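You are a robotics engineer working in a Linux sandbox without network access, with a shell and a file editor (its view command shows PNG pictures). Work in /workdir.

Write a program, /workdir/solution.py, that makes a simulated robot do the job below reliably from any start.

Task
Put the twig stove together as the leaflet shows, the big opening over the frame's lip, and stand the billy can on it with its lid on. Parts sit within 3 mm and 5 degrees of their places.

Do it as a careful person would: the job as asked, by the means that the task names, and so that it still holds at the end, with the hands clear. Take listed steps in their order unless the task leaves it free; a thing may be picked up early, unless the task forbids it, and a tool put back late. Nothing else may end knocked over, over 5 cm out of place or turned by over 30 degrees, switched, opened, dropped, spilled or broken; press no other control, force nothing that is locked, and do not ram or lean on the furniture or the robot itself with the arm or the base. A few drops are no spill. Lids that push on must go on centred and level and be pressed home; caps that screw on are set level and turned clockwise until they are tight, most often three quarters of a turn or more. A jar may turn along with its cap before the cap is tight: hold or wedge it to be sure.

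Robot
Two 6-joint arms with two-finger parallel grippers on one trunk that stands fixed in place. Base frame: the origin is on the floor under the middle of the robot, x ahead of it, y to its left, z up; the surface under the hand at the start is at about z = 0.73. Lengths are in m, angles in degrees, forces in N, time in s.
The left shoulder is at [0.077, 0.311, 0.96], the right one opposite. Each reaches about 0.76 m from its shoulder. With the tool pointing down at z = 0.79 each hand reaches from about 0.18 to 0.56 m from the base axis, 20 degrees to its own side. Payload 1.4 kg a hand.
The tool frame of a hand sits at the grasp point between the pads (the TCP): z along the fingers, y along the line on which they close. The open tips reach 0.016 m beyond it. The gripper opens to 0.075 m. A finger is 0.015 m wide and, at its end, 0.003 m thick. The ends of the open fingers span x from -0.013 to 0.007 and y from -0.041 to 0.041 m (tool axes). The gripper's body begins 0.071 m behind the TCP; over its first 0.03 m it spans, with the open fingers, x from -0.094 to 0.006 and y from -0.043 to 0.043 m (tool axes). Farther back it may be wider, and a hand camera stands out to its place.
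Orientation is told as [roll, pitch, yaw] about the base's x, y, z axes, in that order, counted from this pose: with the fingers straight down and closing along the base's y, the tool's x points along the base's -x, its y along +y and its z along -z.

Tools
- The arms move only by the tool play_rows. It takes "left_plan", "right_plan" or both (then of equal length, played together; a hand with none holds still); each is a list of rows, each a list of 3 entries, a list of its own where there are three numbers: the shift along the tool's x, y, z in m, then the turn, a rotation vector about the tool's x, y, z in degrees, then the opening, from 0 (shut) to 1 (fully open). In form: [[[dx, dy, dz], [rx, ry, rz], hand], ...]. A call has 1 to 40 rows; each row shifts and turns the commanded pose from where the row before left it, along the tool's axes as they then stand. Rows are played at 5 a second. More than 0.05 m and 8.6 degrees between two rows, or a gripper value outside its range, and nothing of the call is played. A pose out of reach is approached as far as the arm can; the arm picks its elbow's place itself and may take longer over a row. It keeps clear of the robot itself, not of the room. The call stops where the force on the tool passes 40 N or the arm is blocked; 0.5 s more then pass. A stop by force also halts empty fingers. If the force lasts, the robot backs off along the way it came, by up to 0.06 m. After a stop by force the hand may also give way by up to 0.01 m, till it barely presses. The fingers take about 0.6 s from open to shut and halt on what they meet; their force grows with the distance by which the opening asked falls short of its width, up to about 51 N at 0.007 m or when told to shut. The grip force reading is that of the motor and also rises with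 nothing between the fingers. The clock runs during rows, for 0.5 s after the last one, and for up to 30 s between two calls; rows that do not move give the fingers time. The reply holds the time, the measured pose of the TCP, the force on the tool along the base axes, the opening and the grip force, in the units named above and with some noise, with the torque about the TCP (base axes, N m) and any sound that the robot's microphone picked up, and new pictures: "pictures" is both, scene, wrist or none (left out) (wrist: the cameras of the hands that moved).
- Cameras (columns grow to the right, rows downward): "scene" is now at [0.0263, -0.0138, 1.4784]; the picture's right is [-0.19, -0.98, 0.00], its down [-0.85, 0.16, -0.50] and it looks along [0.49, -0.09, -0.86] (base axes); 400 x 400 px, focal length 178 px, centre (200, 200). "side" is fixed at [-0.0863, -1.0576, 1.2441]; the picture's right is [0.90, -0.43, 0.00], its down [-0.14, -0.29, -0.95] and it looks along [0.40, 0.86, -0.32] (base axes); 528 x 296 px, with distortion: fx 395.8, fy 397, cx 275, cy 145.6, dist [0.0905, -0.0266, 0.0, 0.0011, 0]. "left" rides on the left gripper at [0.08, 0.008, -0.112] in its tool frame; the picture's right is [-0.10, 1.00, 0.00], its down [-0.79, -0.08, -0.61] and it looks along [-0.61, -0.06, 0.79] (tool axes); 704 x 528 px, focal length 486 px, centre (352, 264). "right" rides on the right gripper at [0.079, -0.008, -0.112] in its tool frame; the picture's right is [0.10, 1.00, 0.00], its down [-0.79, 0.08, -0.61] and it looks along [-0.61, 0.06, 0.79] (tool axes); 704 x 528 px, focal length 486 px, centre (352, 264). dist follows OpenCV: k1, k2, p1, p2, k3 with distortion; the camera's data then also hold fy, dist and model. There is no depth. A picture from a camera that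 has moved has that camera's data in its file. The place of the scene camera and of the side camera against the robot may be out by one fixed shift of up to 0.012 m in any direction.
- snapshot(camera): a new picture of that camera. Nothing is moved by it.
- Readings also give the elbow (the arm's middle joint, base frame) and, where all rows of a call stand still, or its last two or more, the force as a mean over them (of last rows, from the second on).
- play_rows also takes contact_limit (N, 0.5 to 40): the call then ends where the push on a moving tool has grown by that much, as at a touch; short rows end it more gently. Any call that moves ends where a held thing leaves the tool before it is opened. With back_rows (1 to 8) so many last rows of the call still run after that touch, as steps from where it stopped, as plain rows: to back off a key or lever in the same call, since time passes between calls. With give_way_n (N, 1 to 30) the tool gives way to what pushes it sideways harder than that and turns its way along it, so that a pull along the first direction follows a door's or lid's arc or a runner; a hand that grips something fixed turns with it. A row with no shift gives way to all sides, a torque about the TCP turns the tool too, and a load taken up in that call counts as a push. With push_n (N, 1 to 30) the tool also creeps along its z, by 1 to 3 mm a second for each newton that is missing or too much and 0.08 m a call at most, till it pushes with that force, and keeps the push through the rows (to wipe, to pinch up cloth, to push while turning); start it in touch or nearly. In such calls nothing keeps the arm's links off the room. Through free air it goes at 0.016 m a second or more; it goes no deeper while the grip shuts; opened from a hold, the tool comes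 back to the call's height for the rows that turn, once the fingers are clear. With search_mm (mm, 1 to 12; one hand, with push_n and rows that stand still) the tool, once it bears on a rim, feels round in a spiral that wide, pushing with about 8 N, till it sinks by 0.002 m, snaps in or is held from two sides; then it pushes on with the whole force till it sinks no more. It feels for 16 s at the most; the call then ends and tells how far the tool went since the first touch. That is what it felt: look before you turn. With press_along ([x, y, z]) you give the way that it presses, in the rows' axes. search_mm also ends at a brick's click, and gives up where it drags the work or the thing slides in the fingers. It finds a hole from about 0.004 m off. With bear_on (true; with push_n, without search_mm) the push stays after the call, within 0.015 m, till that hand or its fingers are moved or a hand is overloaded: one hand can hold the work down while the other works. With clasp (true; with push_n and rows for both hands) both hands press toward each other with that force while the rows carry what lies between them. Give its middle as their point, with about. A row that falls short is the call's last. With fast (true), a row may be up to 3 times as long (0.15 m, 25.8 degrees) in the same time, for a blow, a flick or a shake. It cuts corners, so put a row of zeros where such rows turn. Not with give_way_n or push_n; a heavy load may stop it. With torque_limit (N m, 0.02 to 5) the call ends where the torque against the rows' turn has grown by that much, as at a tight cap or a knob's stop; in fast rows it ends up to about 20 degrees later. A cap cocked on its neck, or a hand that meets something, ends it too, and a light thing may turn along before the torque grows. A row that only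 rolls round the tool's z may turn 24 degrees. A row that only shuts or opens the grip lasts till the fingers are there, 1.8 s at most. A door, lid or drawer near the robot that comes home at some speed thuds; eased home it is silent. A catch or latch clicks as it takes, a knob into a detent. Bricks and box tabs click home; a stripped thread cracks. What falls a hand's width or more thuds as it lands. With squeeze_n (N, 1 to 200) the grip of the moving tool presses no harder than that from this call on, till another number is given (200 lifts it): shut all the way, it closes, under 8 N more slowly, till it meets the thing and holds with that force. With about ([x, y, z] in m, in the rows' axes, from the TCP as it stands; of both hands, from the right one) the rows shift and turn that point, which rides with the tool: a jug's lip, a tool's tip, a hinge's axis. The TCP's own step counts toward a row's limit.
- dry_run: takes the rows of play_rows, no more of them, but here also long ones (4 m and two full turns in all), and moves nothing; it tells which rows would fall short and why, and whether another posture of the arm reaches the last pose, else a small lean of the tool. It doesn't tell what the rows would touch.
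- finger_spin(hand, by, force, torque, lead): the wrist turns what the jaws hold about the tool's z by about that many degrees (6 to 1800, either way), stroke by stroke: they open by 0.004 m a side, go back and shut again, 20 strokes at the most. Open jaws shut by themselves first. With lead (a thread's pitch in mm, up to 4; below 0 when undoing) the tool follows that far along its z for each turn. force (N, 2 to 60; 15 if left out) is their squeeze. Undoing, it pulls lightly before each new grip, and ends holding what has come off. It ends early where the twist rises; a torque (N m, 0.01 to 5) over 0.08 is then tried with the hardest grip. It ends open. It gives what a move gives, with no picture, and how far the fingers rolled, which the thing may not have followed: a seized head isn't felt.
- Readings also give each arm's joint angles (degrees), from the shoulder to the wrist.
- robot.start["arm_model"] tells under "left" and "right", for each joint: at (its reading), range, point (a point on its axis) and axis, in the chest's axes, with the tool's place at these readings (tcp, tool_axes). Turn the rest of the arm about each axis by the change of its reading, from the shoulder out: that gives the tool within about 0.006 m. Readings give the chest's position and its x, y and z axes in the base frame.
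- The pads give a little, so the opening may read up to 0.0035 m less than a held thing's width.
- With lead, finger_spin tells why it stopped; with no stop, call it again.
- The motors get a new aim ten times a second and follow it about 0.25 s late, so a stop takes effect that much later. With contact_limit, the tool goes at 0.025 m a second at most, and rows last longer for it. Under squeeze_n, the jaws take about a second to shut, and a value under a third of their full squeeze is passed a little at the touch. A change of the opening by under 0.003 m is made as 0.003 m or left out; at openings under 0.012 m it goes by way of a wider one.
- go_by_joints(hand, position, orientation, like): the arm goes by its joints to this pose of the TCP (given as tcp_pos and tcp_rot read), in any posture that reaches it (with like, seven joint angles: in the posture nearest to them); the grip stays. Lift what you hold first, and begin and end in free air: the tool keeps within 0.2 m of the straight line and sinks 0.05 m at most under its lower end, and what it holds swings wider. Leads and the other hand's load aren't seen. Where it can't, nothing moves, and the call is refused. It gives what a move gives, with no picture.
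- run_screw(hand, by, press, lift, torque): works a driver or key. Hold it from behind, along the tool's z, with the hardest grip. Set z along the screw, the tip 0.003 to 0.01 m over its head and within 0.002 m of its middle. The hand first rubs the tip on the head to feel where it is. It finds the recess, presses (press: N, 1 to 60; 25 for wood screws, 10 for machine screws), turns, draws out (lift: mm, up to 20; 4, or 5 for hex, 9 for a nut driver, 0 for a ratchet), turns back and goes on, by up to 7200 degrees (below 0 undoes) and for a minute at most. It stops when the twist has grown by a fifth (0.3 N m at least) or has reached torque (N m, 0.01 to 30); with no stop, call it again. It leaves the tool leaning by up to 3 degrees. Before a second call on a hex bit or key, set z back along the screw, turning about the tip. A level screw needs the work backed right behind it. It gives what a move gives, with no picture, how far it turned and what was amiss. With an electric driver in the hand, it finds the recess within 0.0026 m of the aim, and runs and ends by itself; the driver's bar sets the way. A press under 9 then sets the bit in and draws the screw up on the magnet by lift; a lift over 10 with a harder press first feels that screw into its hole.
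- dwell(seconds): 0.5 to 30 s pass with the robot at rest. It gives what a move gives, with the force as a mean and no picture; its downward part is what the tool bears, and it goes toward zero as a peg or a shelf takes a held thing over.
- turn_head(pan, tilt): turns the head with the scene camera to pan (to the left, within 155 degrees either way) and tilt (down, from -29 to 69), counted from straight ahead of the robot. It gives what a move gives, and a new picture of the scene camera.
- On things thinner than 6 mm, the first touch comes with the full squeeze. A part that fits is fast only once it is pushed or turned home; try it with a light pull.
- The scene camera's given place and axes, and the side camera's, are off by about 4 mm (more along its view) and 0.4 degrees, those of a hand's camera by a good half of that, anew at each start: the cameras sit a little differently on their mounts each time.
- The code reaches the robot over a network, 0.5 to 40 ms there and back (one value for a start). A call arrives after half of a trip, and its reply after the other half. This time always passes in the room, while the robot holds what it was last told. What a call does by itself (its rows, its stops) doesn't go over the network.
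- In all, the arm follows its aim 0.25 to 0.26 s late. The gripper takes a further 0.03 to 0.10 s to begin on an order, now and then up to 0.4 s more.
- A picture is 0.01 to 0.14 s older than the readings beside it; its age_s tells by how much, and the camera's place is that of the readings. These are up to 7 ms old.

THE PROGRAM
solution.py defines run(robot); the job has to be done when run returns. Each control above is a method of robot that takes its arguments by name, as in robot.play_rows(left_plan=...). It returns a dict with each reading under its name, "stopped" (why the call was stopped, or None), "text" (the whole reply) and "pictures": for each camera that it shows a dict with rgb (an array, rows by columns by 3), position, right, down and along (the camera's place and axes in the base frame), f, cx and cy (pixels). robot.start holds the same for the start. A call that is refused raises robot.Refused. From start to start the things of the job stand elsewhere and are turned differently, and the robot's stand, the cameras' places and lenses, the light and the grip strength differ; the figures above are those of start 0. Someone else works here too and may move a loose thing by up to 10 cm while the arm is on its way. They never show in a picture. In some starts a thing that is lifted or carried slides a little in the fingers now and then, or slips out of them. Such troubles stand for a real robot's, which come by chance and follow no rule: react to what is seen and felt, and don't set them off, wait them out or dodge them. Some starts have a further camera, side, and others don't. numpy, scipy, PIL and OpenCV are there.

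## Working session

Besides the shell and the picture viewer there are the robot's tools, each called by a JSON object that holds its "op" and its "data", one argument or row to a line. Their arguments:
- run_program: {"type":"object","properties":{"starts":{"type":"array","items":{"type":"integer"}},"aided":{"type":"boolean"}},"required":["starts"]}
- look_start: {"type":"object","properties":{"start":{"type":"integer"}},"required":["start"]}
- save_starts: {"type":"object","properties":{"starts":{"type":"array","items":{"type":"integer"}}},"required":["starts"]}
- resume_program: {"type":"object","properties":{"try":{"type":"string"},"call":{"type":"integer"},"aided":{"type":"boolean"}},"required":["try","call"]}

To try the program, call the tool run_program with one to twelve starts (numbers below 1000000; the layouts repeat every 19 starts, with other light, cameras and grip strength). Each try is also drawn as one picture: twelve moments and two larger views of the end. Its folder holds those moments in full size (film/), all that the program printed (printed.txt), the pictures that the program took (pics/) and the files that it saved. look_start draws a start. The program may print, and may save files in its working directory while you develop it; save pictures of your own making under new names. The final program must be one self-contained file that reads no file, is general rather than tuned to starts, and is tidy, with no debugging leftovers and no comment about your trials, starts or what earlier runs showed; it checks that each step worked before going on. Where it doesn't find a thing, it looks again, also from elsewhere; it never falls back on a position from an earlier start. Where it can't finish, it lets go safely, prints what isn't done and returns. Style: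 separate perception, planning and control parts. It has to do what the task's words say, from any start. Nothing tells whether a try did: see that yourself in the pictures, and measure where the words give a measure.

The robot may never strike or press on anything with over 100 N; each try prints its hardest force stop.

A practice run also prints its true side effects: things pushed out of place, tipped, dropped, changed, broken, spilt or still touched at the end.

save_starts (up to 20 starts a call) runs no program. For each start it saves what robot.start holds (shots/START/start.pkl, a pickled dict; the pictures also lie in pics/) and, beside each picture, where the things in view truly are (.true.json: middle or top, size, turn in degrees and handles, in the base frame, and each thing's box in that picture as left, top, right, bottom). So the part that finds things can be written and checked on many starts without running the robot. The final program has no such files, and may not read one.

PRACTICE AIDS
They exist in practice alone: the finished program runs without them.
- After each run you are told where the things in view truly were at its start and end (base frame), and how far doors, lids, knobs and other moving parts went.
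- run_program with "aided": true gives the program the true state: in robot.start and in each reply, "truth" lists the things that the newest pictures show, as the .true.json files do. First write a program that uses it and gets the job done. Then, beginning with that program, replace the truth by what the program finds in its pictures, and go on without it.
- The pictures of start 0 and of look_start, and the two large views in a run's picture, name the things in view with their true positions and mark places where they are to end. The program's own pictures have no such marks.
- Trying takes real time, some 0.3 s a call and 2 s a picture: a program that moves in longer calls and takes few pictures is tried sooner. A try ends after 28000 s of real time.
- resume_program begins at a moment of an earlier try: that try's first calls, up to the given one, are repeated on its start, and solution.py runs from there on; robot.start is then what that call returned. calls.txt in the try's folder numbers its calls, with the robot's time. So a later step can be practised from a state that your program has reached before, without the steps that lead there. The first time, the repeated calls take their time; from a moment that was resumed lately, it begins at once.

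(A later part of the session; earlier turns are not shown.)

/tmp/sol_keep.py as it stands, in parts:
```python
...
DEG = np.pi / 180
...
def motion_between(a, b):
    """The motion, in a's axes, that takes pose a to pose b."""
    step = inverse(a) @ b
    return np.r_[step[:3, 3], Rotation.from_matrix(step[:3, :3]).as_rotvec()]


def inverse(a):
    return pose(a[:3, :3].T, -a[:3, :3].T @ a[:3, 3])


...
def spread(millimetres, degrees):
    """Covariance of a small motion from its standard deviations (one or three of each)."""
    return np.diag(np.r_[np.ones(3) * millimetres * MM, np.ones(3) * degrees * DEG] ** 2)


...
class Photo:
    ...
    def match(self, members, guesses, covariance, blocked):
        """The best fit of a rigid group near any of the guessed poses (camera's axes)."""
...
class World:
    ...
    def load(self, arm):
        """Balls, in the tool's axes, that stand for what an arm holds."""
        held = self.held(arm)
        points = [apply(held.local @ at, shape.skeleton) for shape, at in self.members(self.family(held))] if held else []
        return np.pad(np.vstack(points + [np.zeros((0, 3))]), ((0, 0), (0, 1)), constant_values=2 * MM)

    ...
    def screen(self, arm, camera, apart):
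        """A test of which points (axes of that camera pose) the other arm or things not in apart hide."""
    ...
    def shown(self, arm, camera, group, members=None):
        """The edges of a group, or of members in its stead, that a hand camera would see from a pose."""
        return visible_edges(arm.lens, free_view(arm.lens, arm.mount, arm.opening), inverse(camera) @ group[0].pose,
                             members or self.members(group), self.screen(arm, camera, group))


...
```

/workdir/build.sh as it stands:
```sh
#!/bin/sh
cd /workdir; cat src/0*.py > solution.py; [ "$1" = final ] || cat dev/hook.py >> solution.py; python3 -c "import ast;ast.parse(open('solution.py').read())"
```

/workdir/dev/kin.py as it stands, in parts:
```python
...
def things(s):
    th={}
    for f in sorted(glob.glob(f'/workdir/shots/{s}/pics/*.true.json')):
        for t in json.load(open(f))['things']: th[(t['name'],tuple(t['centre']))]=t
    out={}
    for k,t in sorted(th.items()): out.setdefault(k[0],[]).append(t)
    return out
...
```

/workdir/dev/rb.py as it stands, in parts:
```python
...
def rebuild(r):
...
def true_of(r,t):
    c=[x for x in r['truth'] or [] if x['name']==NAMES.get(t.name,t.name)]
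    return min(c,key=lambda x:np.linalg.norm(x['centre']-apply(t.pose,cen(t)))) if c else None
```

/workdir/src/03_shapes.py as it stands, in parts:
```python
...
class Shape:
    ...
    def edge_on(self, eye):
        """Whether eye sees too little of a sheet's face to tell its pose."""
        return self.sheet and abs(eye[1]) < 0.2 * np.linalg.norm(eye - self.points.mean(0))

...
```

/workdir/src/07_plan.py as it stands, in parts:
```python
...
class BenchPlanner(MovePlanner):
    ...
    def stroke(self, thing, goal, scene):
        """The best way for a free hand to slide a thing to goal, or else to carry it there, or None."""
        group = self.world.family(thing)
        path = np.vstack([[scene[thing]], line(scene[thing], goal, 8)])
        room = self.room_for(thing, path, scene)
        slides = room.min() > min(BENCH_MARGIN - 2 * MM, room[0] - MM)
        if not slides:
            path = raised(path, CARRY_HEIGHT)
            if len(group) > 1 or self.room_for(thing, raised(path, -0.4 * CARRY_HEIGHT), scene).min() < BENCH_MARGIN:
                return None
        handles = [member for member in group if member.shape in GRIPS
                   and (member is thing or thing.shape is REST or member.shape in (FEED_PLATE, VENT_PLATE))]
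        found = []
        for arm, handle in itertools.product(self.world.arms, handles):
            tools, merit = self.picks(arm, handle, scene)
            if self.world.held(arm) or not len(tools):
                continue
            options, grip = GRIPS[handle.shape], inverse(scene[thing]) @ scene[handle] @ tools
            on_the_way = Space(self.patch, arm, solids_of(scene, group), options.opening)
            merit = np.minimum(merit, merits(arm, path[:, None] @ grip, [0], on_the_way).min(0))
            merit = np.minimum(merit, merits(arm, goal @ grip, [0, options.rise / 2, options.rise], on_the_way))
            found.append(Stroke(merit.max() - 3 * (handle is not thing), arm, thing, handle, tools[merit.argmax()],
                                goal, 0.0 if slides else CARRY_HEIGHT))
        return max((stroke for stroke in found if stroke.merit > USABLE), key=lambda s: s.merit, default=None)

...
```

```bash
cd /workdir; grep -B8 "did not get round" runs/016_start*/printed.txt | cut -c1-200 | head -120
```

```text
runs/016_start0/printed.txt- 718   = err [ 0.5  0.  -0. ] [-0.1  0.   0.1] TRUE [0.7 0.4 0. ] yaw 0 tilt 0
runs/016_start0/printed.txt- 719  pick left vent plate tilt20
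runs/016_start0/printed.txt- 719   grasp left vent plate tilt20
runs/016_start0/printed.txt- 719    hover left tilt20 34.0 320.0
runs/016_start0/printed.txt- 723    #70 l holder*:0.65n416 d2.0,0.2 | plate:0.79n151 d0.0,0.0 | frame*:0.84n1079 d0.6,0.1 | lid:0.75n148 d1.7,0.1
runs/016_start0/printed.txt- 727    settle 6 moves -> 1.4
runs/016_start0/printed.txt- 729    #71 l holder*:0.73n433 d0.3,0.0 | plate:0.75n173 d0.0,0.0 | frame*:0.82n815 d0.3,0.0 | lid:0.78n138 d0.5,0.0
runs/016_start0/printed.txt- 730    settle 1 moves -> 0.6
runs/016_start0/printed.txt:Trying again: the fingers did not get round the vent plate.
--
runs/016_start0/printed.txt-2554   = err [-1.  -2.1  0.4] [ 0.8 -0.5 -0.5] TRUE [-3.1 -2.9  0. ] yaw -1 tilt 0
runs/016_start0/printed.txt-2554  pick left lid tilt36
runs/016_start0/printed.txt-2554   grasp left lid tilt36
runs/016_start0/printed.txt-2554    hover left tilt36 30.0 586.7
runs/016_start0/printed.txt-2563    #261 l lid:0.82n97 d3.5,0.4
runs/016_start0/printed.txt-2564    settle 2 moves -> 1.2
runs/016_start0/printed.txt-2565    #262 l lid:0.78n125 d1.2,0.2
runs/016_start0/printed.txt-2567    settle 4 moves -> 1.5
runs/016_start0/printed.txt:Trying again: the fingers did not get round the lid.
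--
runs/016_start1/printed.txt- 229   #24 r frame*:0.84n1186 d0.7,0.0 | frame:0.86n412 d0.3,0.0 | grate:0.88n775 d0.5,0.2 | can:0.80n49 d0.2,0.0
runs/016_start1/printed.txt- 229   = err [ 1.  -1.   0.7] [-0.2  0.   0.1] TRUE [ 0.8 -1.   0.2] yaw 0 tilt 0
runs/016_start1/printed.txt- 230  pick left vent plate tilt43
runs/016_start1/printed.txt- 230   grasp left vent plate tilt43
runs/016_start1/printed.txt- 230    hover left tilt43 34.0 320.0
runs/016_start1/printed.txt- 234    #25 l holder*:0.76n386 d1.9,0.1 | plate:0.72n132 d0.0,0.0 | frame*:0.79n1318 d0.7,0.1 | lid:0.71n126 d1.2,0.1 | can:0.77n111 d0.9,0.2 | rest*:0.81n241 d0.2,0.0
runs/016_start1/printed.txt- 235    settle 1 moves -> 1.3
runs/016_start1/printed.txt- 237    #26 l holder*:0.78n438 d0.9,0.1 | plate:0.65n156 d0.0,0.0 | frame*:0.81n1274 d0.7,0.1 | lid:0.64n116 d0.2,0.1 | can:0.80n99 d0.8,1.0 | rest*:0.84n178 d0.2,0.0
runs/016_start1/printed.txt:Trying again: the fingers did not get round the vent plate.
--
runs/016_start1/printed.txt- 929   = err [-0.3 -0.2 -0. ] [-0.1 -0.  -0. ] TRUE [-0.2  1.   0. ] yaw 0 tilt 0
runs/016_start1/printed.txt- 930  pick right feed plate tilt28
runs/016_start1/printed.txt- 930   grasp right feed plate tilt28
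runs/016_start1/printed.txt- 930    hover right tilt28 34.0 320.0
runs/016_start1/printed.txt- 937    #87 r holder*:0.70n186 d1.5,0.2 | plate:0.76n115 d0.0,0.0
runs/016_start1/printed.txt- 939    settle 3 moves -> 1.3
runs/016_start1/printed.txt- 940    #88 r holder*:0.75n227 d0.8,0.2 | plate:0.60n143 d0.0,0.0
runs/016_start1/printed.txt- 941    settle 1 moves -> 1.4
runs/016_start1/printed.txt:Trying again: the fingers did not get round the feed plate.
--
runs/016_start1/printed.txt- 947   #89 l holder*:0.82n498 d1.8,0.3 | plate:0.83n211 d1.9,0.9 | frame*:0.78n975 d2.6,0.2 | can:0.81n261 d1.8,0.2 | rest*:0.89n216 d0.1,0.0
runs/016_start1/printed.txt- 947  pick right feed plate tilt28
runs/016_start1/printed.txt- 947   grasp right feed plate tilt28
runs/016_start1/printed.txt- 947    hover right tilt28 34.0 320.0
runs/016_start1/printed.txt- 951    #90 r holder*:0.73n208 d0.9,0.1 | plate:0.81n129 d0.0,0.0
runs/016_start1/printed.txt- 952    settle 1 moves -> 1.1
runs/016_start1/printed.txt- 953    #91 r holder*:0.77n223 d0.5,0.1 | plate:0.74n144 d0.0,0.0
runs/016_start1/printed.txt- 954    settle 1 moves -> 0.3
runs/016_start1/printed.txt:Trying again: the fingers did not get round the feed plate.
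--
runs/016_start15/printed.txt-  57   #8 r search grate:0.85n876 d12.1,97.6
runs/016_start15/printed.txt-  58   #8 r grate:0.85n876 d12.1,97.6 | grate:0.85n876 d0.0,0.0 | frame:0.82n372 d2.9,0.2 | lid:0.83n90 d3.3,0.3 | can:0.81n220 d0.5,0.6
runs/016_start15/printed.txt-  99  shift_thing frame by right/frame m13 d[-240. -108.] r70 lift 0.085
runs/016_start15/printed.txt- 112   grasp right frame tilt36
runs/016_start15/printed.txt- 112    hover right tilt36 66.0 533.3
runs/016_start15/printed.txt- 116    #9 r frame:0.96n539 d2.5,0.2 | can:0.95n87 d0.2,0.0
runs/016_start15/printed.txt- 119    settle 3 moves -> 1.4
runs/016_start15/printed.txt- 120    #10 r frame:0.94n593 d0.3,0.1 | can:0.94n107 d0.2,0.1
runs/016_start15/printed.txt:Trying again: the fingers did not get round the frame.
--
runs/016_start15/printed.txt- 129   #11 l frame:0.92n881 d5.2,0.5 | can:0.67n96 d4.1,0.4 | rest*:1.00n86 d0.3,0.0 | grate:0.91n886 d2.4,0.2
runs/016_start15/printed.txt- 146  shift_thing frame by right/frame m13 d[-240. -108.] r60 lift 0.085
runs/016_start15/printed.txt- 146   grasp right frame tilt36
runs/016_start15/printed.txt- 146    hover right tilt36 66.0 533.3
runs/016_start15/printed.txt- 155    #12 r frame:0.94n554 d1.3,0.1 | can:0.95n84 d0.7,0.0
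runs/016_start15/printed.txt- 155    settle 1 moves -> 1.4
runs/016_start15/printed.txt- 157    #13 r frame:0.94n576 d0.7,0.1 | can:0.93n97 d0.4,0.0
runs/016_start15/printed.txt- 158    settle 2 moves -> 0.7
runs/016_start15/printed.txt:Trying again: the fingers did not get round the frame.
runs/016_start15/printed.txt- 162  relocate frame 
runs/016_start15/printed.txt- 166   #14 l frame:0.90n828 d3.3,0.3 | can:0.71n119 d3.2,0.2 | rest*:0.96n171 d0.7,0.0 | grate:0.90n708 d0.7,0.0
runs/016_start15/printed.txt- 182  shift_thing frame by right/frame m13 d[-240. -108.] r60 lift 0.085
runs/016_start15/printed.txt- 182   grasp right frame tilt36
runs/016_start15/printed.txt- 182    hover right tilt36 66.0 533.3
runs/016_start15/printed.txt- 190    #15 r frame:0.97n526 d1.7,0.2 | can:0.97n80 d0.2,0.0
runs/016_start15/printed.txt- 192    settle 2 moves -> 0.5
runs/016_start15/printed.txt- 193    #16 r frame:0.97n579 d0.6,0.1 | can:0.94n100 d0.2,0.0
runs/016_start15/printed.txt:Trying again: the fingers did not get round the frame.
--
runs/016_start15/printed.txt- 308    #21 r frame:0.98n337 d1.2,0.2 | can:0.95n43 d0.5,0.0 | holder*:0.79n72 d0.4,0.1
runs/016_start15/printed.txt- 313    settle 7 moves -> 5.1
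runs/016_start15/printed.txt- 314    #22 r frame:0.91n568 d1.5,0.1 | can:0.94n66 d0.3,0.1 | holder*:0.89n116 d0.2,0.0
runs/016_start15/printed.txt- 318    settle 7 moves -> 6.2
runs/016_start15/printed.txt- 320    #23 r frame:0.92n555 d0.2,0.0 | can:0.88n66 d0.2,0.1 | holder*:0.86n112 d0.1,0.0
runs/016_start15/printed.txt- 323    settle 7 moves -> 4.3
runs/016_start15/printed.txt- 325    #24 r frame:0.91n572 d0.7,0.1 | can:0.93n69 d0.2,0.0 | holder*:0.85n113 d0.1,0.0
runs/016_start15/printed.txt- 329    settle 7 moves -> 5.5
runs/016_start15/printed.txt:Trying again: the fingers did not get round the frame.
--
runs/016_start15/printed.txt- 337   #25 r frame:0.90n813 d0.7,0.2 | can:0.89n103 d0.8,0.1 | holder*:0.97n59 d0.7,0.1 | rest*:0.93n42 d0.8,0.1 | grate:0.93n523 d1.0,0.2
runs/016_start15/printed.txt- 360  shift_thing frame by right/frame m14 d[-192.  -60.] r70 lift 0.085
runs/016_start15/printed.txt- 360   grasp right frame tilt28
runs/016_start15/printed.txt- 360    hover right tilt28 66.0 533.3
runs/016_start15/printed.txt- 372    #26 r frame:0.96n431 d1.1,0.1 | can:0.91n74 d0.2,0.0
runs/016_start15/printed.txt- 376    settle 7 moves -> 2.3
runs/016_start15/printed.txt- 377    #27 r frame:0.93n603 d1.1,0.1 | can:0.84n69 d1.4,0.4 | holder*:0.87n113 d0.4,0.1
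runs/016_start15/printed.txt- 381    settle 7 moves -> 3.3
runs/016_start15/printed.txt:Trying again: the fingers did not get round the frame.
--
runs/016_start15/printed.txt- 392   #28 r frame:0.89n790 d2.4,0.2 | can:0.96n44 d2.1,0.1 | holder*:0.91n67 d1.0,0.1 | rest*:0.87n79 d0.7,0.0 | grate:0.93n333 d0.2,0.1
runs/016_start15/printed.txt- 413  shift_thing frame by right/frame m14 d[-192.  -84.] r70 lift 0.085
runs/016_start15/printed.txt- 413   grasp right frame tilt28
runs/016_start15/printed.txt- 413    hover right tilt28 66.0 533.3
runs/016_start15/printed.txt- 428    #29 r frame:0.95n384 d1.1,0.1 | can:0.92n83 d0.4,0.1 | holder*:0.89n129 d0.3,0.0
runs/016_start15/printed.txt- 432    settle 7 moves -> 3.2
runs/016_start15/printed.txt- 434    #30 r frame:0.91n611 d1.3,0.1 | can:0.96n68 d0.9,0.2 | holder*:0.86n110 d0.2,0.0
runs/016_start15/printed.txt- 435    settle 1 moves -> 1.0
runs/016_start15/printed.txt:Trying again: the fingers did not get round the frame.
runs/016_start15/printed.txt- 439  relocate frame 
runs/016_start15/printed.txt- 444   #31 r frame:0.87n748 d0.9,0.1 | can:1.00n38 d0.9,0.1 | rest*:0.92n65 d0.5,0.0 | grate:0.96n372 d0.3,0.0
runs/016_start15/printed.txt- 468  shift_thing frame by right/frame m14 d[-192.  -84.] r70 lift 0.085
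runs/016_start15/printed.txt- 468   grasp right frame tilt28
runs/016_start15/printed.txt- 468    hover right tilt28 66.0 533.3
runs/016_start15/printed.txt- 483    #32 r frame:0.98n365 d0.5,0.1 | can:0.92n74 d0.4,0.1 | holder*:0.86n120 d0.3,0.0
runs/016_start15/printed.txt- 488    settle 7 moves -> 1.1
runs/016_start15/printed.txt- 490    #33 r frame:0.95n624 d1.1,0.1 | can:0.85n74 d0.4,0.1 | holder*:0.89n110 d0.1,0.0
runs/016_start15/printed.txt:Trying again: the fingers did not get round the frame.
runs/016_start15/printed.txt- 494  relocate frame 
runs/016_start15/printed.txt- 500   #34 r frame:0.88n844 d0.9,0.2 | can:0.92n82 d0.7,0.1 | rest*:0.81n119 d0.4,0.0 | grate:0.96n219 d0.3,0.0
runs/016_start15/printed.txt- 522  shift_thing frame by right/frame m14 d[-192.  -84.] r70 lift 0.085
```

```bash
cd /workdir; tail -60 runs/016_start1/printed.txt | cut -c1-260
```

```text
2677    #267 r lid:0.82n106 d1.5,0.2
2678    settle 2 moves -> 1.1
2679    #268 r lid:0.72n146 d1.0,0.1
2680    settle 1 moves -> 1.4
2683    settle 4 moves -> 0.4
2684    width 18.6
2686   #269 r lid:0.75n114 d1.9,0.2
2687  place right lid  at[ 0.  0. 63.]
2687   hover right tilt36 17.0 0.0
2716   #270 l frame*:0.77n1600 d0.4,0.0 | can:0.79n269 d0.5,0.3 | lid:0.72n151 d1.7,2.2 | rest:0.86n83 d0.6,0.1
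2718   #271 r frame*:0.95n70 d0.5,0.0 | can:0.95n69 d0.3,0.0 | lid:0.63n114 d1.7,0.8 | holder:0.93n77 d0.7,0.1
2718   align right lid billy can at[ 0.  0. 63.] 5.0
2721    settle 2 moves -> 1.3
2722    descend to 13: 0.4,0.6/-3
2723    #272 l frame*:0.78n1505 d0.1,0.0 | can:0.83n183 d0.1,0.1 | lid:0.73n154 d0.5,0.1 | rest:0.86n83 d0.1,0.0
2725    #273 r frame*:0.66n222 d0.5,0.1 | can:0.71n159 d0.4,0.2 | lid:0.73n114 d0.2,0.2 | holder:0.97n118 d0.6,0.1
2727    descend to 8: 0.7,0.6/-4
2727    = err [0.7 0.6 4. ] [ 0.6 -0.1  0. ] TRUE [-0.7  0.5  2. ] yaw -37 tilt 1
2727   lower right lid billy can at[ 0.  0. 63.] -4.0 4.0
2739    descend to -4: -0.4,-0.6/-0 -0.3,-0.8/4 -0.2,-0.1/7 -0.1,-0.3/11 0.4,-1.8/15 0.8,-2.1/19
2741    #274 l frame*:0.76n1398 d0.1,0.0 | can:0.85n107 d0.7,0.2 | lid:0.64n156 d1.0,0.2 | rest:0.91n83 d0.2,0.0
2741    = err [ 0.4 -1.5 -0.6] [-0.6  0.   0. ] TRUE [ 0.9 -0.7 -2. ] yaw -37 tilt 0
2741   bed True [ 0.4 -1.4 -0.6]
2747   settle 3 moves -> 2.8
2749   descend to 2: 0.8,0.6/-2
2749   lower right lid billy can at[ 0.  0. 63.] -4.0 4.0
2761    descend to -4: 0.2,-1.0/3 -0.5,-1.3/7 0.3,-1.3/10 0.2,-1.2/14 0.7,-1.4/18 0.4,-0.9/22
2763    #275 l frame*:0.76n1397 d0.1,0.0 | can:0.87n109 d0.9,0.3 | lid:0.68n156 d0.4,0.2 | rest:0.86n83 d0.3,0.0
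2767    #276 r frame*:0.80n110 d0.6,0.1 | can:0.89n67 d0.9,0.2 | lid:0.72n99 d1.3,1.1 | holder:0.96n122 d1.2,0.1
2767    = err [ 1.1 -1.5 -0.8] [ 0.3  0.  -0. ] TRUE [-0.2 -0.2 -2. ] yaw -38 tilt 0
2767   bed True [ 0.9 -1.1 -0.5]
2773   settle 2 moves -> 1.3
2777   descend to 2: -0.1,0.6/-4 0.5,-0.6/-1 -0.4,0.0/1 0.2,0.9/-1
2777   lower right lid billy can at[ 0.  0. 63.] -4.0 4.0
2785    descend to -4: -0.2,-0.6/4 0.2,-0.8/7 -0.3,-0.9/11 0.3,-1.0/15 0.5,-1.7/18
2787    #277 l frame*:0.75n1401 d0.2,0.0 | can:0.77n126 d0.7,0.2 | lid:0.66n155 d0.8,0.2 | rest:0.88n83 d0.3,0.0
2787    = err [ 0.5 -0.9 -0.2] [-0.4  0.2  0. ] TRUE [ 0.6 -0.9 -2. ] yaw -38 tilt 0
2787   bed True [ 0.4 -0.8 -0.3]
2792   bed True [ 0.1 -0.3 -0.1]
2793   #278 l frame*:0.72n1582 d0.2,0.0 | can:0.73n137 d0.5,1.4 | lid:0.77n171 d0.8,1.1 | rest:0.88n83 d0.1,0.0
2793   = err [-0.1  0.2 -0. ] [ 0.2 -0.8  0. ] TRUE [ 0.4  0.5 -2. ] yaw -38 tilt 0
2793  inspect
2803   bed True [ 1.6 -0.9 -0.2]
2803   bed True [-0.   0.1 -0. ]
2805   #279 l frame*:0.71n1173 d1.3,0.1 | frame:0.80n429 d0.5,0.1 | can:0.81n166 d0.9,0.5 | lid:0.73n84 d2.0,1.6
2807   #280 r frame*:0.68n962 d1.2,0.1 | frame:0.80n247 d0.9,0.2 | can:0.84n156 d1.9,0.5
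2809   #281 l frame*:0.71n1128 d0.0,0.0 | frame:0.80n433 d0.0,0.0 | can:0.78n133 d0.1,0.2 | lid:0.77n81 d0.4,0.3
2810   #282 r frame*:0.64n972 d0.0,0.0 | frame:0.78n247 d0.2,0.0 | can:0.87n154 d0.2,0.3
2810   = err [ 1.  -1.   0.8] [-0.2  0.1  0.1] TRUE [-0.8  0.   0.2] yaw 0 tilt 0
2810   = err [ 0.1 -0.2 -0.2] [ 0.  -0.1 -0.1] TRUE [-0.9  0.1  0. ] yaw 0 tilt 0
2810   = err [-0.1 -0.3  0.3] [ 0.3  0.1 -0.1] TRUE [-1.1  0.5  0. ] yaw 0 tilt 0
2810   = err [-0.3 -0.2 -0.1] [-0.1 -0.1 -0. ] TRUE [-0.2 -0.1  0. ] yaw 0 tilt 0
2810   = err [-0.1 -0.2  0. ] [0.  0.  0.1] TRUE [ 0.9 -0.2  0. ] yaw 0 tilt 0
2810   = err [-0.1  0.5  0.6] [ 0.3 -0.3 -0. ] TRUE [-2.   0.3  0. ] yaw 0 tilt 0
2810   = err [-0.4  0.1 -0.1] [ 0.7  0.1 -0. ] TRUE [-1.5 -1.1  0. ] yaw 0 tilt 13
2810   = err [ 0.  -2.   0.2] [ 0.6 -0.4  0.7] TRUE [ 0.1 -2.1  0. ] yaw 0 tilt 0
2810   = err [-0.9  0.5 -1.8] [ 0.1 -2.2  0. ] TRUE [ 0.3 -0.6 -2. ] yaw 22 tilt 0
2811  leave
The stove is built.
2816  end
```

```bash
cd /workdir; cat > dev/bt.py <<'E'
import pickle,sys,numpy as np
for r in sys.argv[1:]:
    LOG,M=pickle.load(open(f'/workdir/runs/{r}/log.pkl','rb'));last=None;print(r)
    for x in LOG:
        if x.get('truth'):
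            b=[(t['tilt'],round(t['centre'][2]*1000)) for t in x['truth'] if t['name']=='pot bar']
            c=[(t['tilt'],round(t['centre'][2]*1000)) for t in x['truth'] if t['name']=='billy can']
            s=str([a for a in b])
            if s!=last and len(b)==2: print('  #',x['n'],round(x['t']),b,c);last=s
E
python3 dev/bt.py 016_start0 016_start1 016_start2 015_start8 | head -120
```

```text
016_start0
  # 1 8 [(0, 747), (0, 747)] [(0, 764)]
  # 127 1243 [(2, 763), (0, 747)] [(0, 764)]
  # 128 1268 [(35, 978), (0, 747)] [(0, 764)]
  # 130 1297 [(0, 865), (0, 747)] [(0, 764)]
  # 132 1325 [(0, 843), (0, 747)] [(0, 764)]
  # 136 1390 [(1, 843), (0, 747)] [(0, 764)]
  # 146 1542 [(0, 843), (0, 747)] [(0, 764)]
  # 150 1565 [(0, 843), (1, 763)] [(0, 764)]
  # 151 1584 [(0, 843), (2, 902)] [(0, 764)]
  # 153 1596 [(0, 843), (5, 865)] [(0, 764)]
  # 155 1623 [(0, 843), (4, 843)] [(0, 764)]
  # 157 1649 [(0, 843), (2, 843)] [(0, 764)]
  # 159 1661 [(0, 843), (0, 843)] [(0, 764)]
  # 168 1743 [(0, 843), (6, 843)] [(1, 892)]
  # 169 1748 [(0, 843), (7, 843)] [(1, 892)]
  # 170 1772 [(0, 843), (0, 843)] [(1, 892)]
  # 172 1797 [(11, 843), (3, 843)] [(1, 892)]
  # 174 1810 [(13, 843), (2, 843)] [(0, 892)]
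  # 178 1837 [(13, 843), (0, 843)] [(2, 916)]
  # 183 1877 [(13, 843), (10, 843)] [(2, 893)]
  # 185 1894 [(13, 843), (1, 843)] [(0, 892)]
  # 187 1916 [(13, 843), (0, 843)] [(1, 893)]
  # 189 1943 [(13, 843), (1, 843)] [(0, 892)]
  # 191 1954 [(13, 843), (0, 843)] [(0, 892)]
  # 196 1985 [(13, 843), (13, 843)] [(0, 892)]
  # 208 2090 [(14, 843), (13, 843)] [(1, 893)]
  # 210 2124 [(13, 843), (12, 843)] [(0, 892)]
  # 214 2157 [(13, 843), (13, 843)] [(0, 892)]
  # 225 2254 [(13, 843), (11, 843)] [(0, 892)]
  # 227 2279 [(13, 843), (6, 843)] [(0, 892)]
  # 229 2290 [(4, 843), (13, 843)] [(0, 892)]
  # 240 2367 [(0, 843), (13, 843)] [(3, 907)]
  # 245 2404 [(13, 843), (13, 843)] [(1, 892)]
  # 246 2407 [(14, 843), (13, 843)] [(1, 892)]
  # 247 2427 [(8, 843), (13, 843)] [(1, 892)]
  # 249 2454 [(13, 843), (13, 843)] [(1, 892)]
  # 251 2475 [(13, 843), (12, 843)] [(0, 892)]
  # 253 2499 [(13, 843), (11, 843)] [(0, 892)]
  # 255 2520 [(14, 843), (12, 843)] [(0, 892)]
  # 257 2540 [(13, 843), (13, 843)] [(0, 892)]
  # 271 2629 [(13, 843), (12, 843)] [(0, 892)]
  # 273 2638 [(13, 843), (13, 843)] [(0, 892)]
  # 290 2804 [(14, 843), (13, 843)] [(0, 892)]
  # 292 2828 [(13, 843), (13, 843)] [(0, 892)]
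  # 296 2870 [(14, 843), (13, 843)] [(0, 892)]
  # 298 2882 [(13, 843), (13, 843)] [(0, 892)]
  # 309 2955 [(7, 843), (12, 843)] [(0, 892)]
  # 310 2961 [(0, 843), (13, 843)] [(0, 892)]
016_start1
  # 1 9 [(0, 747), (0, 747)] [(0, 764)]
  # 107 1059 [(2, 759), (0, 747)] [(0, 764)]
  # 108 1096 [(36, 983), (0, 747)] [(0, 764)]
  # 110 1125 [(1, 867), (0, 747)] [(0, 764)]
  # 112 1136 [(2, 862), (0, 747)] [(0, 764)]
  # 114 1165 [(1, 843), (0, 747)] [(0, 764)]
  # 119 1246 [(0, 843), (0, 747)] [(0, 764)]
  # 123 1272 [(0, 843), (1, 761)] [(0, 764)]
  # 124 1306 [(0, 843), (27, 980)] [(0, 764)]
  # 126 1338 [(0, 843), (0, 863)] [(0, 764)]
  # 128 1360 [(0, 843), (0, 843)] [(0, 764)]
  # 136 1529 [(0, 843), (4, 851)] [(0, 764)]
  # 138 1542 [(0, 843), (2, 851)] [(0, 764)]
  # 142 1574 [(0, 843), (5, 847)] [(0, 764)]
  # 144 1607 [(0, 843), (0, 843)] [(0, 764)]
  # 148 1653 [(0, 843), (10, 847)] [(0, 764)]
  # 154 1698 [(0, 843), (10, 862)] [(0, 764)]
  # 155 1714 [(0, 843), (1, 900)] [(0, 764)]
  # 156 1726 [(0, 843), (1, 858)] [(0, 764)]
  # 158 1735 [(0, 843), (1, 864)] [(0, 764)]
  # 160 1768 [(0, 843), (0, 843)] [(0, 764)]
  # 173 1912 [(3, 843), (0, 843)] [(0, 892)]
  # 174 1916 [(4, 843), (0, 843)] [(0, 892)]
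  # 175 1932 [(3, 843), (1, 843)] [(1, 892)]
  # 177 1957 [(3, 843), (0, 843)] [(1, 892)]
  # 178 1961 [(4, 843), (0, 843)] [(1, 892)]
  # 179 1981 [(1, 843), (0, 843)] [(1, 892)]
  # 181 2002 [(0, 843), (3, 843)] [(1, 892)]
  # 183 2023 [(0, 843), (1, 843)] [(1, 892)]
  # 187 2054 [(0, 843), (0, 843)] [(0, 892)]
  # 199 2145 [(3, 843), (2, 843)] [(0, 892)]
  # 201 2156 [(0, 843), (0, 843)] [(0, 892)]
  # 208 2208 [(1, 843), (0, 843)] [(0, 892)]
  # 211 2247 [(0, 843), (0, 843)] [(1, 915)]
  # 220 2303 [(0, 843), (2, 843)] [(1, 892)]
  # 222 2321 [(0, 843), (1, 843)] [(0, 892)]
  # 226 2386 [(0, 843), (3, 843)] [(2, 893)]
  # 227 2389 [(0, 843), (4, 843)] [(2, 893)]
  # 228 2409 [(0, 843), (13, 843)] [(0, 892)]
  # 230 2432 [(0, 843), (12, 843)] [(1, 892)]
  # 232 2455 [(0, 843), (10, 843)] [(1, 892)]
  # 233 2458 [(0, 843), (11, 843)] [(1, 892)]
  # 234 2465 [(0, 843), (13, 843)] [(0, 892)]
  # 243 2528 [(0, 843), (12, 843)] [(0, 892)]
  # 244 2531 [(0, 843), (13, 843)] [(0, 892)]
  # 245 2549 [(4, 843), (13, 843)] [(0, 892)]
  # 246 2555 [(1, 843), (13, 843)] [(0, 892)]
  # 254 2594 [(0, 843), (13, 843)] [(0, 892)]
  # 265 2670 [(1, 843), (13, 843)] [(0, 892)]
  # 275 2762 [(1, 843), (12, 843)] [(0, 892)]
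  # 277 2786 [(0, 843), (13, 843)] [(0, 892)]
016_start2
  # 1 10 [(0, 747), (0, 747)] [(0, 764)]
  # 90 885 [(2, 763), (0, 747)] [(0, 764)]
  # 91 903 [(1, 897), (0, 747)] [(0, 764)]
  # 93 913 [(1, 864), (0, 747)] [(0, 764)]
  # 95 933 [(0, 843), (0, 747)] [(0, 764)]
  # 103 989 [(0, 843), (2, 761)] [(0, 764)]
  # 104 1019 [(0, 843), (18, 974)] [(0, 764)]
  # 106 1042 [(0, 843), (0, 857)] [(0, 764)]
  # 108 1061 [(0, 843), (0, 843)] [(0, 764)]
  # 126 1215 [(8, 843), (14, 843)] [(1, 892)]
  # 128 1236 [(0, 843), (14, 843)] [(1, 892)]
  # 132 1277 [(10, 843), (13, 843)] [(2, 893)]
  # 134 1289 [(13, 843), (14, 843)] [(0, 892)]
  # 136 1301 [(13, 843), (12, 843)] [(0, 892)]
  # 140 1327 [(13, 843), (13, 843)] [(2, 919)]
  # 147 1398 [(14, 843), (14, 843)] [(1, 892)]
  # 149 1412 [(13, 843), (12, 843)] [(0, 892)]
  # 158 1492 [(14, 843), (14, 843)] [(0, 892)]
```

```bash
cd /workdir; cat dev/rb.py dev/z1.py dev/z2.py; ls dev
```

```text
from lib import *
SH={'frame':FRAME,'lid':LID,'billy can':CAN,'plate holder':RACK,'bar rest':REST,'grate':GRATE,'feed plate':FEED_PLATE,'vent plate':VENT_PLATE,'pot bar':BAR}
NAMES={'frame':'stove frame','grate':'fire grate','lid':'billy lid'}
CEN={'frame':(0,-18,50),'billy can':(20.5,0,34),'grate':(0,0,18.8),'lid':(0,0,15),'pot bar':(0,0,9),'plate holder':(0,0,11),'bar rest':(0,0,7.8)}
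def cen(t): return np.array(CEN.get(t.name,(0,0,50)))*MM
ST=pickle.load(open('/workdir/shots/0/start.pkl','rb'))
def rebuild(r):
    pic={**r['pic'],'rgb':cv2.imdecode(r['pic']['rgb'],1)}
    arms=[Arm(h,rd(ST,h),ST['pictures'][h]) for h in(LEFT,RIGHT)];T=[]
    for nm,p,lost in r['poses']:
        t=Thing(nm,SH[nm],None);t.local=p;t.lost=lost;T.append(t)
    W=World(arms,T)
    for k,(a,q,tool) in enumerate(zip(arms,r['joints'],r['tools'])):
        a.joints=q;a.pose=forward(a.side,q).tool;a.tool.local=inverse(a.pose)@tool;a.opening=r.get('openings',[.1,.1])[k]
    arm=arms[r['side']==RIGHT];arm.opening=r['opening'];arm.mount=r['mount'];arm.lens=pic;arm.camera.local=inverse(arm.tool.pose)@r['cam']
    return W,arm,Photo(pic,free_view(pic,arm.mount,arm.opening))
def true_of(r,t):
    c=[x for x in r['truth'] or [] if x['name']==NAMES.get(t.name,t.name)]
    return min(c,key=lambda x:np.linalg.norm(x['centre']-apply(t.pose,cen(t)))) if c else None
"""z1.py RUN n:name ... zoomed refit overlays"""
from rb import *
L,M=mont.load(sys.argv[1]);R={r['n']:r for r in L if 'n' in r};ims=[]
for a in sys.argv[2:]:
    n,key=a.split(':');r=R[int(n)];W,arm,ph=rebuild(r);cam=arm.camera.pose
    c=[t for t in W.things if key in t.name]
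    t=min(c,key=lambda t:min(np.linalg.norm(apply(t.pose,cen(t)+(0,0,.03))-x[:3,3]) for x in r['tools']))
    bl=W.screen(arm,cam,[t]);f=ph.match([(t.shape,np.eye(4))],[inverse(cam)@t.pose],spread(2.5,2),bl)
    e=visible_edges(ph.picture,ph.free,f.pose,[(t.shape,I4)],bl);lo=np.maximum(e.pixels.min(0)-12,0);hi=e.pixels.max(0)+12;s=800/max(hi-lo)
    im=overlay(ph.picture,ph.free,[(f.pose,[(t.shape,I4)])],s,bl)[int(lo[1]*s):int(hi[1]*s),int(lo[0]*s):int(hi[0]*s)];ims.append(np.ascontiguousarray(im));print(a,f.share,f.count)
mont.save(mont.grid(ims,2))
from rb import *
ims=[]
for a in sys.argv[1:]:
    run,n,key=a.split(':');L,M=mont.load(run);R={r['n']:r for r in L if 'n' in r};r=R[int(n)];W,arm,ph=rebuild(r);cam=arm.camera.pose
    t=[t for t in W.things if key in t.name][0]
    px=project(ph.picture,apply(inverse(cam)@t.pose,t.shape.points));lo=np.maximum(px.min(0)-12,0).astype(int);hi=(px.max(0)+12).astype(int)
    im=ph.picture['rgb'][lo[1]:hi[1],lo[0]:hi[0]];s=780/max(im.shape[:2]);im=cv2.resize(im,None,fx=s,fy=s,interpolation=cv2.INTER_CUBIC).astype(float);im=np.clip((im-np.percentile(im,1))/(np.percentile(im,97)-np.percentile(im,1))*255,0,255).astype(np.uint8)
    ims.append(im);print(a,(inverse(t.pose)@cam)[:3,3])
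mont.save(mont.grid(ims,2))
base0.py
bt.py
c1.py
cal.py
dry.py
e1.py
e2.py
e3.py
e4.py
e5.py
e6.py
e7.py
ed.py
f1.py
fake.py
hook.py
id1.py
id1s.py
id2.py
id2s.py
kin.py
kin0.py
kin_inc.py
l1.py
lay.py
lib.py
look_inc.py
m1.py
m2.py
m3.py
mods.py
mont.py
pt.py
rb.py
s.sh
show.py
t.py
t1.py
t2.py
t3.py
t4.py
t5.py
t6.py
t7.py
t8.py
u0.py
u1.py
u2.py
u3.py
u4.py
u5.py
u6.py
u7.py
vis0.py
w1.py
w2.py
w3.py
w4.py
w5.py
w6.py
w7.py
w8.py
w9.py
x1.py
z1.py
z2.py
```

```bash
cd /workdir; cat > dev/bl.py <<'E'
"""bl.py RUN from: fit the bars' lean in each picture"""
from rb import *
L,M=mont.load(sys.argv[1])
for r in L:
    if r.get('n',0)<int(sys.argv[2]) or r['n']>int(sys.argv[3]): continue
    W,arm,ph=rebuild(r);cam=arm.camera.pose;fr=W.things[0];o=[]
    for t in W.things[-2:]:
        tr=true_of(r,t)
        if tr is None: continue
        bl=W.screen(arm,cam,[t]);eye=(inverse(t.pose)@cam)[:3,3]
        e=W.shown(arm,cam,[t])
        if len(e.points)<25: continue
        f=ph.match([(t.shape,np.eye(4))],[inverse(cam)@t.pose],spread((2.5,1,1),(10,.7,.7)),bl)
        if f.pose is None: continue
        d=motion_between(inverse(cam)@t.pose,f.pose)
        sd=np.sqrt(np.linalg.inv(f.information+np.linalg.inv(spread((2.5,1,1),(10,.7,.7))))[3,3])/DEG
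        o.append('true %2d est %5.1f sd %.1f sh %.2f n%3d edge%d eye%s'%(tr['tilt'],d[3]/DEG,sd,f.share,f.count,t.shape.edge_on(eye),(eye*1000).round()))
    if o: print(r['n'],r['side'][0],' | '.join(o))
E
cd dev; OMP_NUM_THREADS=1 python3 bl.py 016_start1 170 282
```

```text
171 l true  0 est  -0.6 sd 0.5 sh 0.85 n107 edge0 eye[-161. -142.  185.] | true  0 est   0.1 sd 0.6 sh 0.88 n 56 edge0 eye[-160. -191.  184.]
173 l true  0 est  -1.0 sd 0.5 sh 0.84 n104 edge0 eye[-160. -142.  185.] | true  3 est  -3.0 sd 0.7 sh 0.86 n 51 edge0 eye[-160. -191.  185.]
175 l true  1 est  -1.9 sd 0.5 sh 0.83 n107 edge0 eye[-160. -142.  185.] | true  3 est  -3.0 sd 0.7 sh 0.89 n 51 edge0 eye[-160. -191.  185.]
177 l true  0 est  -0.6 sd 0.5 sh 0.80 n107 edge0 eye[-160. -142.  186.] | true  3 est  -3.2 sd 0.7 sh 0.83 n 54 edge0 eye[-160. -191.  185.]
179 l true  0 est   0.2 sd 0.5 sh 0.86 n105 edge0 eye[-160. -142.  186.] | true  1 est  -0.5 sd 0.6 sh 0.92 n 53 edge0 eye[-160. -191.  186.]
181 l true  3 est   3.3 sd 0.4 sh 0.90 n110 edge0 eye[-160. -141.  186.] | true  0 est   0.0 sd 0.6 sh 0.91 n 52 edge0 eye[-160. -191.  186.]
183 l true  1 est  -1.3 sd 0.5 sh 0.84 n103 edge0 eye[-160. -141.  186.] | true  0 est  -0.6 sd 0.6 sh 0.91 n 55 edge0 eye[-160. -191.  186.]
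185 l true  1 est  -1.9 sd 0.5 sh 0.82 n104 edge0 eye[-160. -141.  187.] | true  0 est   0.1 sd 0.6 sh 0.92 n 52 edge0 eye[-160. -191.  186.]
187 l true  0 est   0.0 sd 0.5 sh 0.83 n 95 edge0 eye[-160. -141.  187.] | true  0 est  -0.1 sd 0.6 sh 0.92 n 55 edge0 eye[-160. -191.  186.]
189 r true  0 est   1.1 sd 1.1 sh 0.90 n 75 edge0 eye[ 381. -217.   21.]
195 l true  0 est  -0.9 sd 0.5 sh 0.80 n 73 edge0 eye[-162. -107.  293.] | true  0 est  -0.1 sd 0.5 sh 0.60 n 93 edge0 eye[-161. -157.  292.]
197 l true  0 est  -1.0 sd 0.5 sh 0.78 n 73 edge0 eye[-161. -107.  293.] | true  0 est  -0.1 sd 0.5 sh 0.81 n 68 edge0 eye[-160. -157.  293.]
199 l true  2 est  -3.2 sd 0.4 sh 0.84 n 73 edge0 eye[-161. -107.  293.] | true  3 est  -2.8 sd 0.6 sh 0.89 n 54 edge0 eye[-160. -158.  293.]
201 l true  0 est  -0.8 sd 0.5 sh 0.80 n 74 edge0 eye[-161. -107.  293.] | true  0 est  -0.0 sd 0.5 sh 0.74 n 52 edge0 eye[-160. -158.  293.]
203 r true  0 est  13.0 sd 0.4 sh 0.60 n 60 edge1 eye[189. -25. 217.] | true  0 est  -0.8 sd 0.5 sh 0.86 n 42 edge0 eye[189. -75. 215.]
204 r true  0 est  14.3 sd 0.4 sh 0.50 n 57 edge1 eye[189. -25. 216.] | true  0 est  -0.8 sd 0.4 sh 0.89 n 42 edge0 eye[189. -75. 215.]
208 r true  1 est  -4.2 sd 3.3 sh 0.42 n 28 edge0 eye[  33. -159.  186.]
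212 l true  0 est   0.5 sd 0.8 sh 0.80 n141 edge0 eye[-165. -171.  115.] | true  0 est  -1.5 sd 1.1 sh 0.79 n153 edge0 eye[-165. -220.  114.]
214 l true  0 est  -1.2 sd 0.8 sh 0.83 n103 edge0 eye[-165. -171.  115.] | true  0 est  -0.0 sd 1.0 sh 0.74 n 72 edge0 eye[-165. -220.  114.]
216 l true  0 est  -0.7 sd 0.8 sh 0.89 n141 edge0 eye[-165. -171.  115.] | true  0 est   0.7 sd 1.1 sh 0.80 n 84 edge0 eye[-165. -220.  114.]
218 l true  0 est  -0.4 sd 0.8 sh 0.83 n134 edge0 eye[-165. -171.  115.] | true  0 est   1.1 sd 1.1 sh 0.79 n 84 edge0 eye[-165. -220.  114.]
220 l true  2 est  -3.7 sd 0.9 sh 0.82 n 97 edge0 eye[-164. -171.  115.] | true  0 est  -0.1 sd 1.1 sh 0.72 n 65 edge0 eye[-164. -220.  114.]
222 l true  1 est  -0.9 sd 0.8 sh 0.85 n 98 edge0 eye[-164. -171.  115.] | true  0 est  -1.1 sd 1.1 sh 0.73 n 67 edge0 eye[-164. -220.  114.]
224 l true  1 est  -2.0 sd 0.8 sh 0.86 n100 edge0 eye[-164. -171.  114.] | true  0 est   0.9 sd 1.1 sh 0.65 n 65 edge0 eye[-164. -220.  114.]
226 l true  3 est  -6.6 sd 1.0 sh 0.79 n 99 edge0 eye[-164. -171.  114.] | true  0 est  -1.0 sd 1.1 sh 0.73 n 68 edge0 eye[-163. -220.  113.]
228 l true 13 est  13.0 sd 0.5 sh 0.82 n104 edge0 eye[-164. -171.  114.] | true  0 est   0.7 sd 1.1 sh 0.80 n 66 edge0 eye[-163. -220.  113.]
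230 l true 12 est  12.3 sd 0.5 sh 0.84 n108 edge0 eye[-164. -171.  113.] | true  0 est  -1.8 sd 1.0 sh 0.75 n 67 edge0 eye[-163. -220.  113.]
232 l true 10 est  10.7 sd 0.6 sh 0.81 n105 edge0 eye[-163. -171.  113.] | true  0 est   0.5 sd 1.1 sh 0.66 n 65 edge0 eye[-163. -220.  112.]
234 l true 13 est  13.3 sd 0.5 sh 0.86 n100 edge0 eye[-163. -170.  113.] | true  0 est  -1.5 sd 1.3 sh 0.71 n 53 edge0 eye[-163. -220.  112.]
239 l true 13 est  12.0 sd 0.4 sh 0.82 n 81 edge0 eye[-212. -119.  228.] | true  0 est  -0.2 sd 0.5 sh 0.82 n 57 edge0 eye[-211. -169.  228.]
241 l true 13 est  12.4 sd 0.4 sh 0.80 n 81 edge0 eye[-212. -119.  228.] | true  0 est  -0.0 sd 0.5 sh 0.92 n 58 edge0 eye[-211. -169.  228.]
243 l true 12 est  11.6 sd 0.4 sh 0.81 n 79 edge0 eye[-212. -119.  227.] | true  0 est  -0.5 sd 0.5 sh 0.81 n 59 edge0 eye[-211. -169.  227.]
245 l true 13 est  12.2 sd 0.4 sh 0.83 n 84 edge0 eye[-212. -119.  226.] | true  4 est  -4.3 sd 0.6 sh 0.84 n 57 edge0 eye[-211. -169.  226.]
246 l true 13 est  11.8 sd 0.4 sh 0.86 n 80 edge0 eye[-211. -119.  226.] | true  1 est   0.9 sd 0.5 sh 0.93 n 59 edge0 eye[-211. -169.  226.]
248 l true 13 est  12.8 sd 0.5 sh 0.79 n110 edge0 eye[-126. -175.  141.] | true  1 est  -2.6 sd 1.0 sh 0.69 n 57 edge0 eye[-126. -225.  140.]
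249 r true 13 est  12.5 sd 0.4 sh 0.75 n 84 edge0 eye[ 208. -105.   94.] | true  1 est   0.5 sd 0.7 sh 0.76 n 70 edge0 eye[ 208. -154.   92.]
250 l true 13 est  12.5 sd 0.5 sh 0.80 n110 edge0 eye[-126. -176.  141.] | true  1 est  -2.3 sd 1.0 sh 0.72 n 58 edge0 eye[-126. -225.  140.]
251 r true 13 est  13.0 sd 0.5 sh 0.76 n 84 edge0 eye[ 208. -105.   94.] | true  1 est   0.5 sd 0.7 sh 0.72 n 69 edge0 eye[ 208. -154.   92.]
259 l true 13 est  13.2 sd 0.5 sh 0.77 n153 edge0 eye[-141. -185.  127.] | true  0 est   0.5 sd 1.0 sh 0.82 n154 edge0 eye[-141. -234.  126.]
261 l true 13 est  12.9 sd 0.5 sh 0.81 n122 edge0 eye[-141. -185.  127.] | true  0 est   1.3 sd 1.0 sh 0.75 n 64 edge0 eye[-141. -234.  126.]
263 l true 13 est  13.1 sd 0.5 sh 0.80 n116 edge0 eye[-141. -184.  127.] | true  0 est  -1.6 sd 1.1 sh 0.73 n 63 edge0 eye[-141. -234.  126.]
265 l true 13 est  13.2 sd 0.5 sh 0.78 n112 edge0 eye[-141. -184.  127.] | true  1 est  -1.4 sd 1.2 sh 0.80 n 61 edge0 eye[-140. -234.  126.]
270 l true 13 est   6.6 sd 0.4 sh 0.83 n 65 edge0 eye[-197. -125.  293.] | true  1 est  -1.3 sd 0.5 sh 0.76 n 77 edge0 eye[-196. -175.  293.]
272 l true 13 est  11.8 sd 0.4 sh 0.88 n 64 edge0 eye[-197. -125.  293.] | true  1 est  -0.4 sd 0.5 sh 0.81 n 71 edge0 eye[-196. -175.  293.]
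274 l true 13 est  11.4 sd 0.4 sh 0.83 n 63 edge0 eye[-197. -125.  293.] | true  1 est  -1.2 sd 0.6 sh 0.68 n 56 edge0 eye[-195. -175.  293.]
275 l true 12 est  10.9 sd 0.4 sh 0.94 n 66 edge0 eye[-197. -124.  293.] | true  1 est  -0.5 sd 0.5 sh 0.85 n 58 edge0 eye[-196. -175.  293.]
277 l true 13 est  11.6 sd 0.4 sh 0.86 n 65 edge0 eye[-196. -124.  293.] | true  0 est   0.0 sd 0.5 sh 0.85 n 57 edge0 eye[-195. -174.  293.]
278 l true 13 est  11.3 sd 0.4 sh 0.77 n 65 edge0 eye[-196. -124.  293.] | true  0 est   0.3 sd 0.5 sh 0.87 n 57 edge0 eye[-195. -174.  292.]
279 l true 13 est  12.9 sd 0.6 sh 0.79 n114 edge0 eye[-119. -187.   94.] | true  0 est  -2.6 sd 1.9 sh 0.96 n 49 edge0 eye[-119. -236.   93.]
280 r true 13 est  11.7 sd 0.5 sh 0.75 n 96 edge0 eye[ 209. -107.   71.] | true  0 est   0.6 sd 0.7 sh 0.79 n 60 edge0 eye[ 209. -156.   69.]
281 l true 13 est  12.6 sd 0.6 sh 0.81 n114 edge0 eye[-119. -187.   94.] | true  0 est  -3.1 sd 1.9 sh 0.94 n 49 edge0 eye[-119. -236.   93.]
282 r true 13 est  12.0 sd 0.5 sh 0.76 n 96 edge0 eye[ 209. -107.   71.] | true  0 est   0.8 sd 0.7 sh 0.90 n 60 edge0 eye[ 209. -156.   69.]
```

```bash
cd /workdir; cp -r src src_v2; sed -i 's/if len(group) > 1 or self.room_for/if True or len(group) > 1 or self.room_for/' src/07_plan.py; ./build.sh final; cat dev/fake.py dev/lib.py | head -70; cd dev; (OMP_NUM_THREADS=1 python3 dry.py 0 15 > /tmp/a.txt &  OMP_NUM_THREADS=1 python3 dry.py 1 15 0 2 > /tmp/b.txt; wait); cat /tmp/a.txt /tmp/b.txt
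```

```text
from lay import *
def fake(s,o=None):
    o=o or layout(s)
    rack=Thing('rack',RACK,None);rest=Thing('rest',REST,None)
    T=[Thing('frame',FRAME,None),Thing('grate',GRATE,None),Thing('can',CAN,None),Thing('lid',LID,None),rack,rest]
    for t in T: t.local=o[t.name];t.lost=False
    T+=[Thing('plate%d'%k,VENT_PLATE if k else FEED_PLATE,None,rack,RACK_SLOTS[k]) for k in range(4)]+[Thing('bar%d'%k,BAR,None,rest,REST_SLOTS[k]) for k in range(2)]
    st=pickle.load(open('/workdir/shots/0/start.pkl','rb'))
    arms=[Arm(h,rd(st,h),st['pictures'][h]) for h in(LEFT,RIGHT)];W=World(arms,T);N={t.name:t for t in T}
    for a in arms: W.take_reading(a,forward(a.side,PARKED[a.side]).tool)
    f=N['frame']
    steps=[Step([N['grate']],f,[GRATE_SEAT],.088,0),Step([N['plate%d'%k] for k in(1,2,3)],f,VENT_SEATS,.088,0),Step([N['plate0']],f,[FEED_SEAT],.088,0),
      Step([N['bar0'],N['bar1']],f,BAR_SEATS,.014,0),Step([N['can']],f,[CAN_SEAT],0,0),Step([N['lid']],N['can'],[LID_SEAT],.005,0)]
    for t in T[:6]: t.home=t.pose
    P=BenchPlanner(W,Patch([apply(t.pose,t.shape.skeleton)[:,:2] for t in T[:6]],min(t['centre'][1] for t in kin.things(s)['flower head'])-.04))
    return W,P,N,steps
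def tilt(g): return np.degrees(np.arccos(-g[2,2])) if g is not None else -1
import glob,sys,time,pickle
sys.path.insert(0,'/workdir/dev')
import mont
for _f in sorted(glob.glob('/workdir/src/0*.py')): exec(compile(open(_f).read(),_f,'exec'))
np.set_printoptions(suppress=True,precision=3,linewidth=170)
def rd(r,h): return pose(Rotation.from_euler('xyz',r[h+'_tcp_rot'],degrees=True).as_matrix(),r[h+'_tcp_pos'])@TOOL_DOWN
def overlay(pic,free,items,s=2,blocked=lambda p:np.zeros(len(p),bool)):
    im=cv2.resize(mont.bright(pic['rgb']),None,fx=s,fy=s,interpolation=cv2.INTER_CUBIC)
    for place,members in items:
        e=visible_edges(pic,free,place,members,blocked)
        for u,k in zip(e.pixels,e.normals):
            t=np.array([-k[1],k[0]]);a=((u+t+.5)*s-.5)*16;b=((u-t+.5)*s-.5)*16
            cv2.line(im,tuple(map(int,a)),tuple(map(int,b)),(255,0,0),1,cv2.LINE_AA,4)
    return im
OFF={'stove frame':(0,-.018),'billy can':(.0205,0),'feed plate':(0,-.0769)}
def truth_pose(t): 
    return on_bench(*t['centre'][:2],t['yaw'])@shift(*(-np.array(OFF.get(t['name'],(0,0)))))
I4=np.eye(4)
GROUP={'stove frame':[(FRAME,I4)],'fire grate':[(GRATE,I4)],'billy can':[(CAN,I4)],'billy lid':[(LID,I4)],
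 'plate holder':[(RACK,I4)]+[(VENT_PLATE if k else FEED_PLATE,RACK_SLOTS[k]) for k in range(4)],'bar rest':[(REST,I4)]+[(BAR,s) for s in REST_SLOTS]}
15 [frame r d54 r10] gR36/15 [frame r d60 r45] [frame r d48 r40] vL56/13 vL43/16 vL36/14 fR50/16 pL43/16 pR50/16 [billy can r d0 r30] bR56/16 lL50/16 DONE 126s
15 <grate to [ 0.51 -0.26]> [frame r d60 r-0] gR36/16 [frame r d72 r50] [frame r d48 r50] vL56/8 vL43/16 vL36/12 fR50/16 pL43/16 pR50/16 [billy can r d0 r30] bR50/15 lL50/16 DONE 138s
0 <grate to [ 0.43 -0.15]> [frame l d70 r-10] gL28/16 vL50/16 vL20/16 vL43/15 fL20/16 pL36/16 pL28/16 bR28/16 lR36/16 DONE 24s
2 <lid to [ 0.36 -0.2 ]> [plate holder l d28 r20] [frame l d122 r0] gL20/16 vL43/16 vL36/16 vL36/16 fL20/16 pL28/16 pL20/16 [billy can r d0 r30] bR36/16 lL28/16 DONE 26s
```

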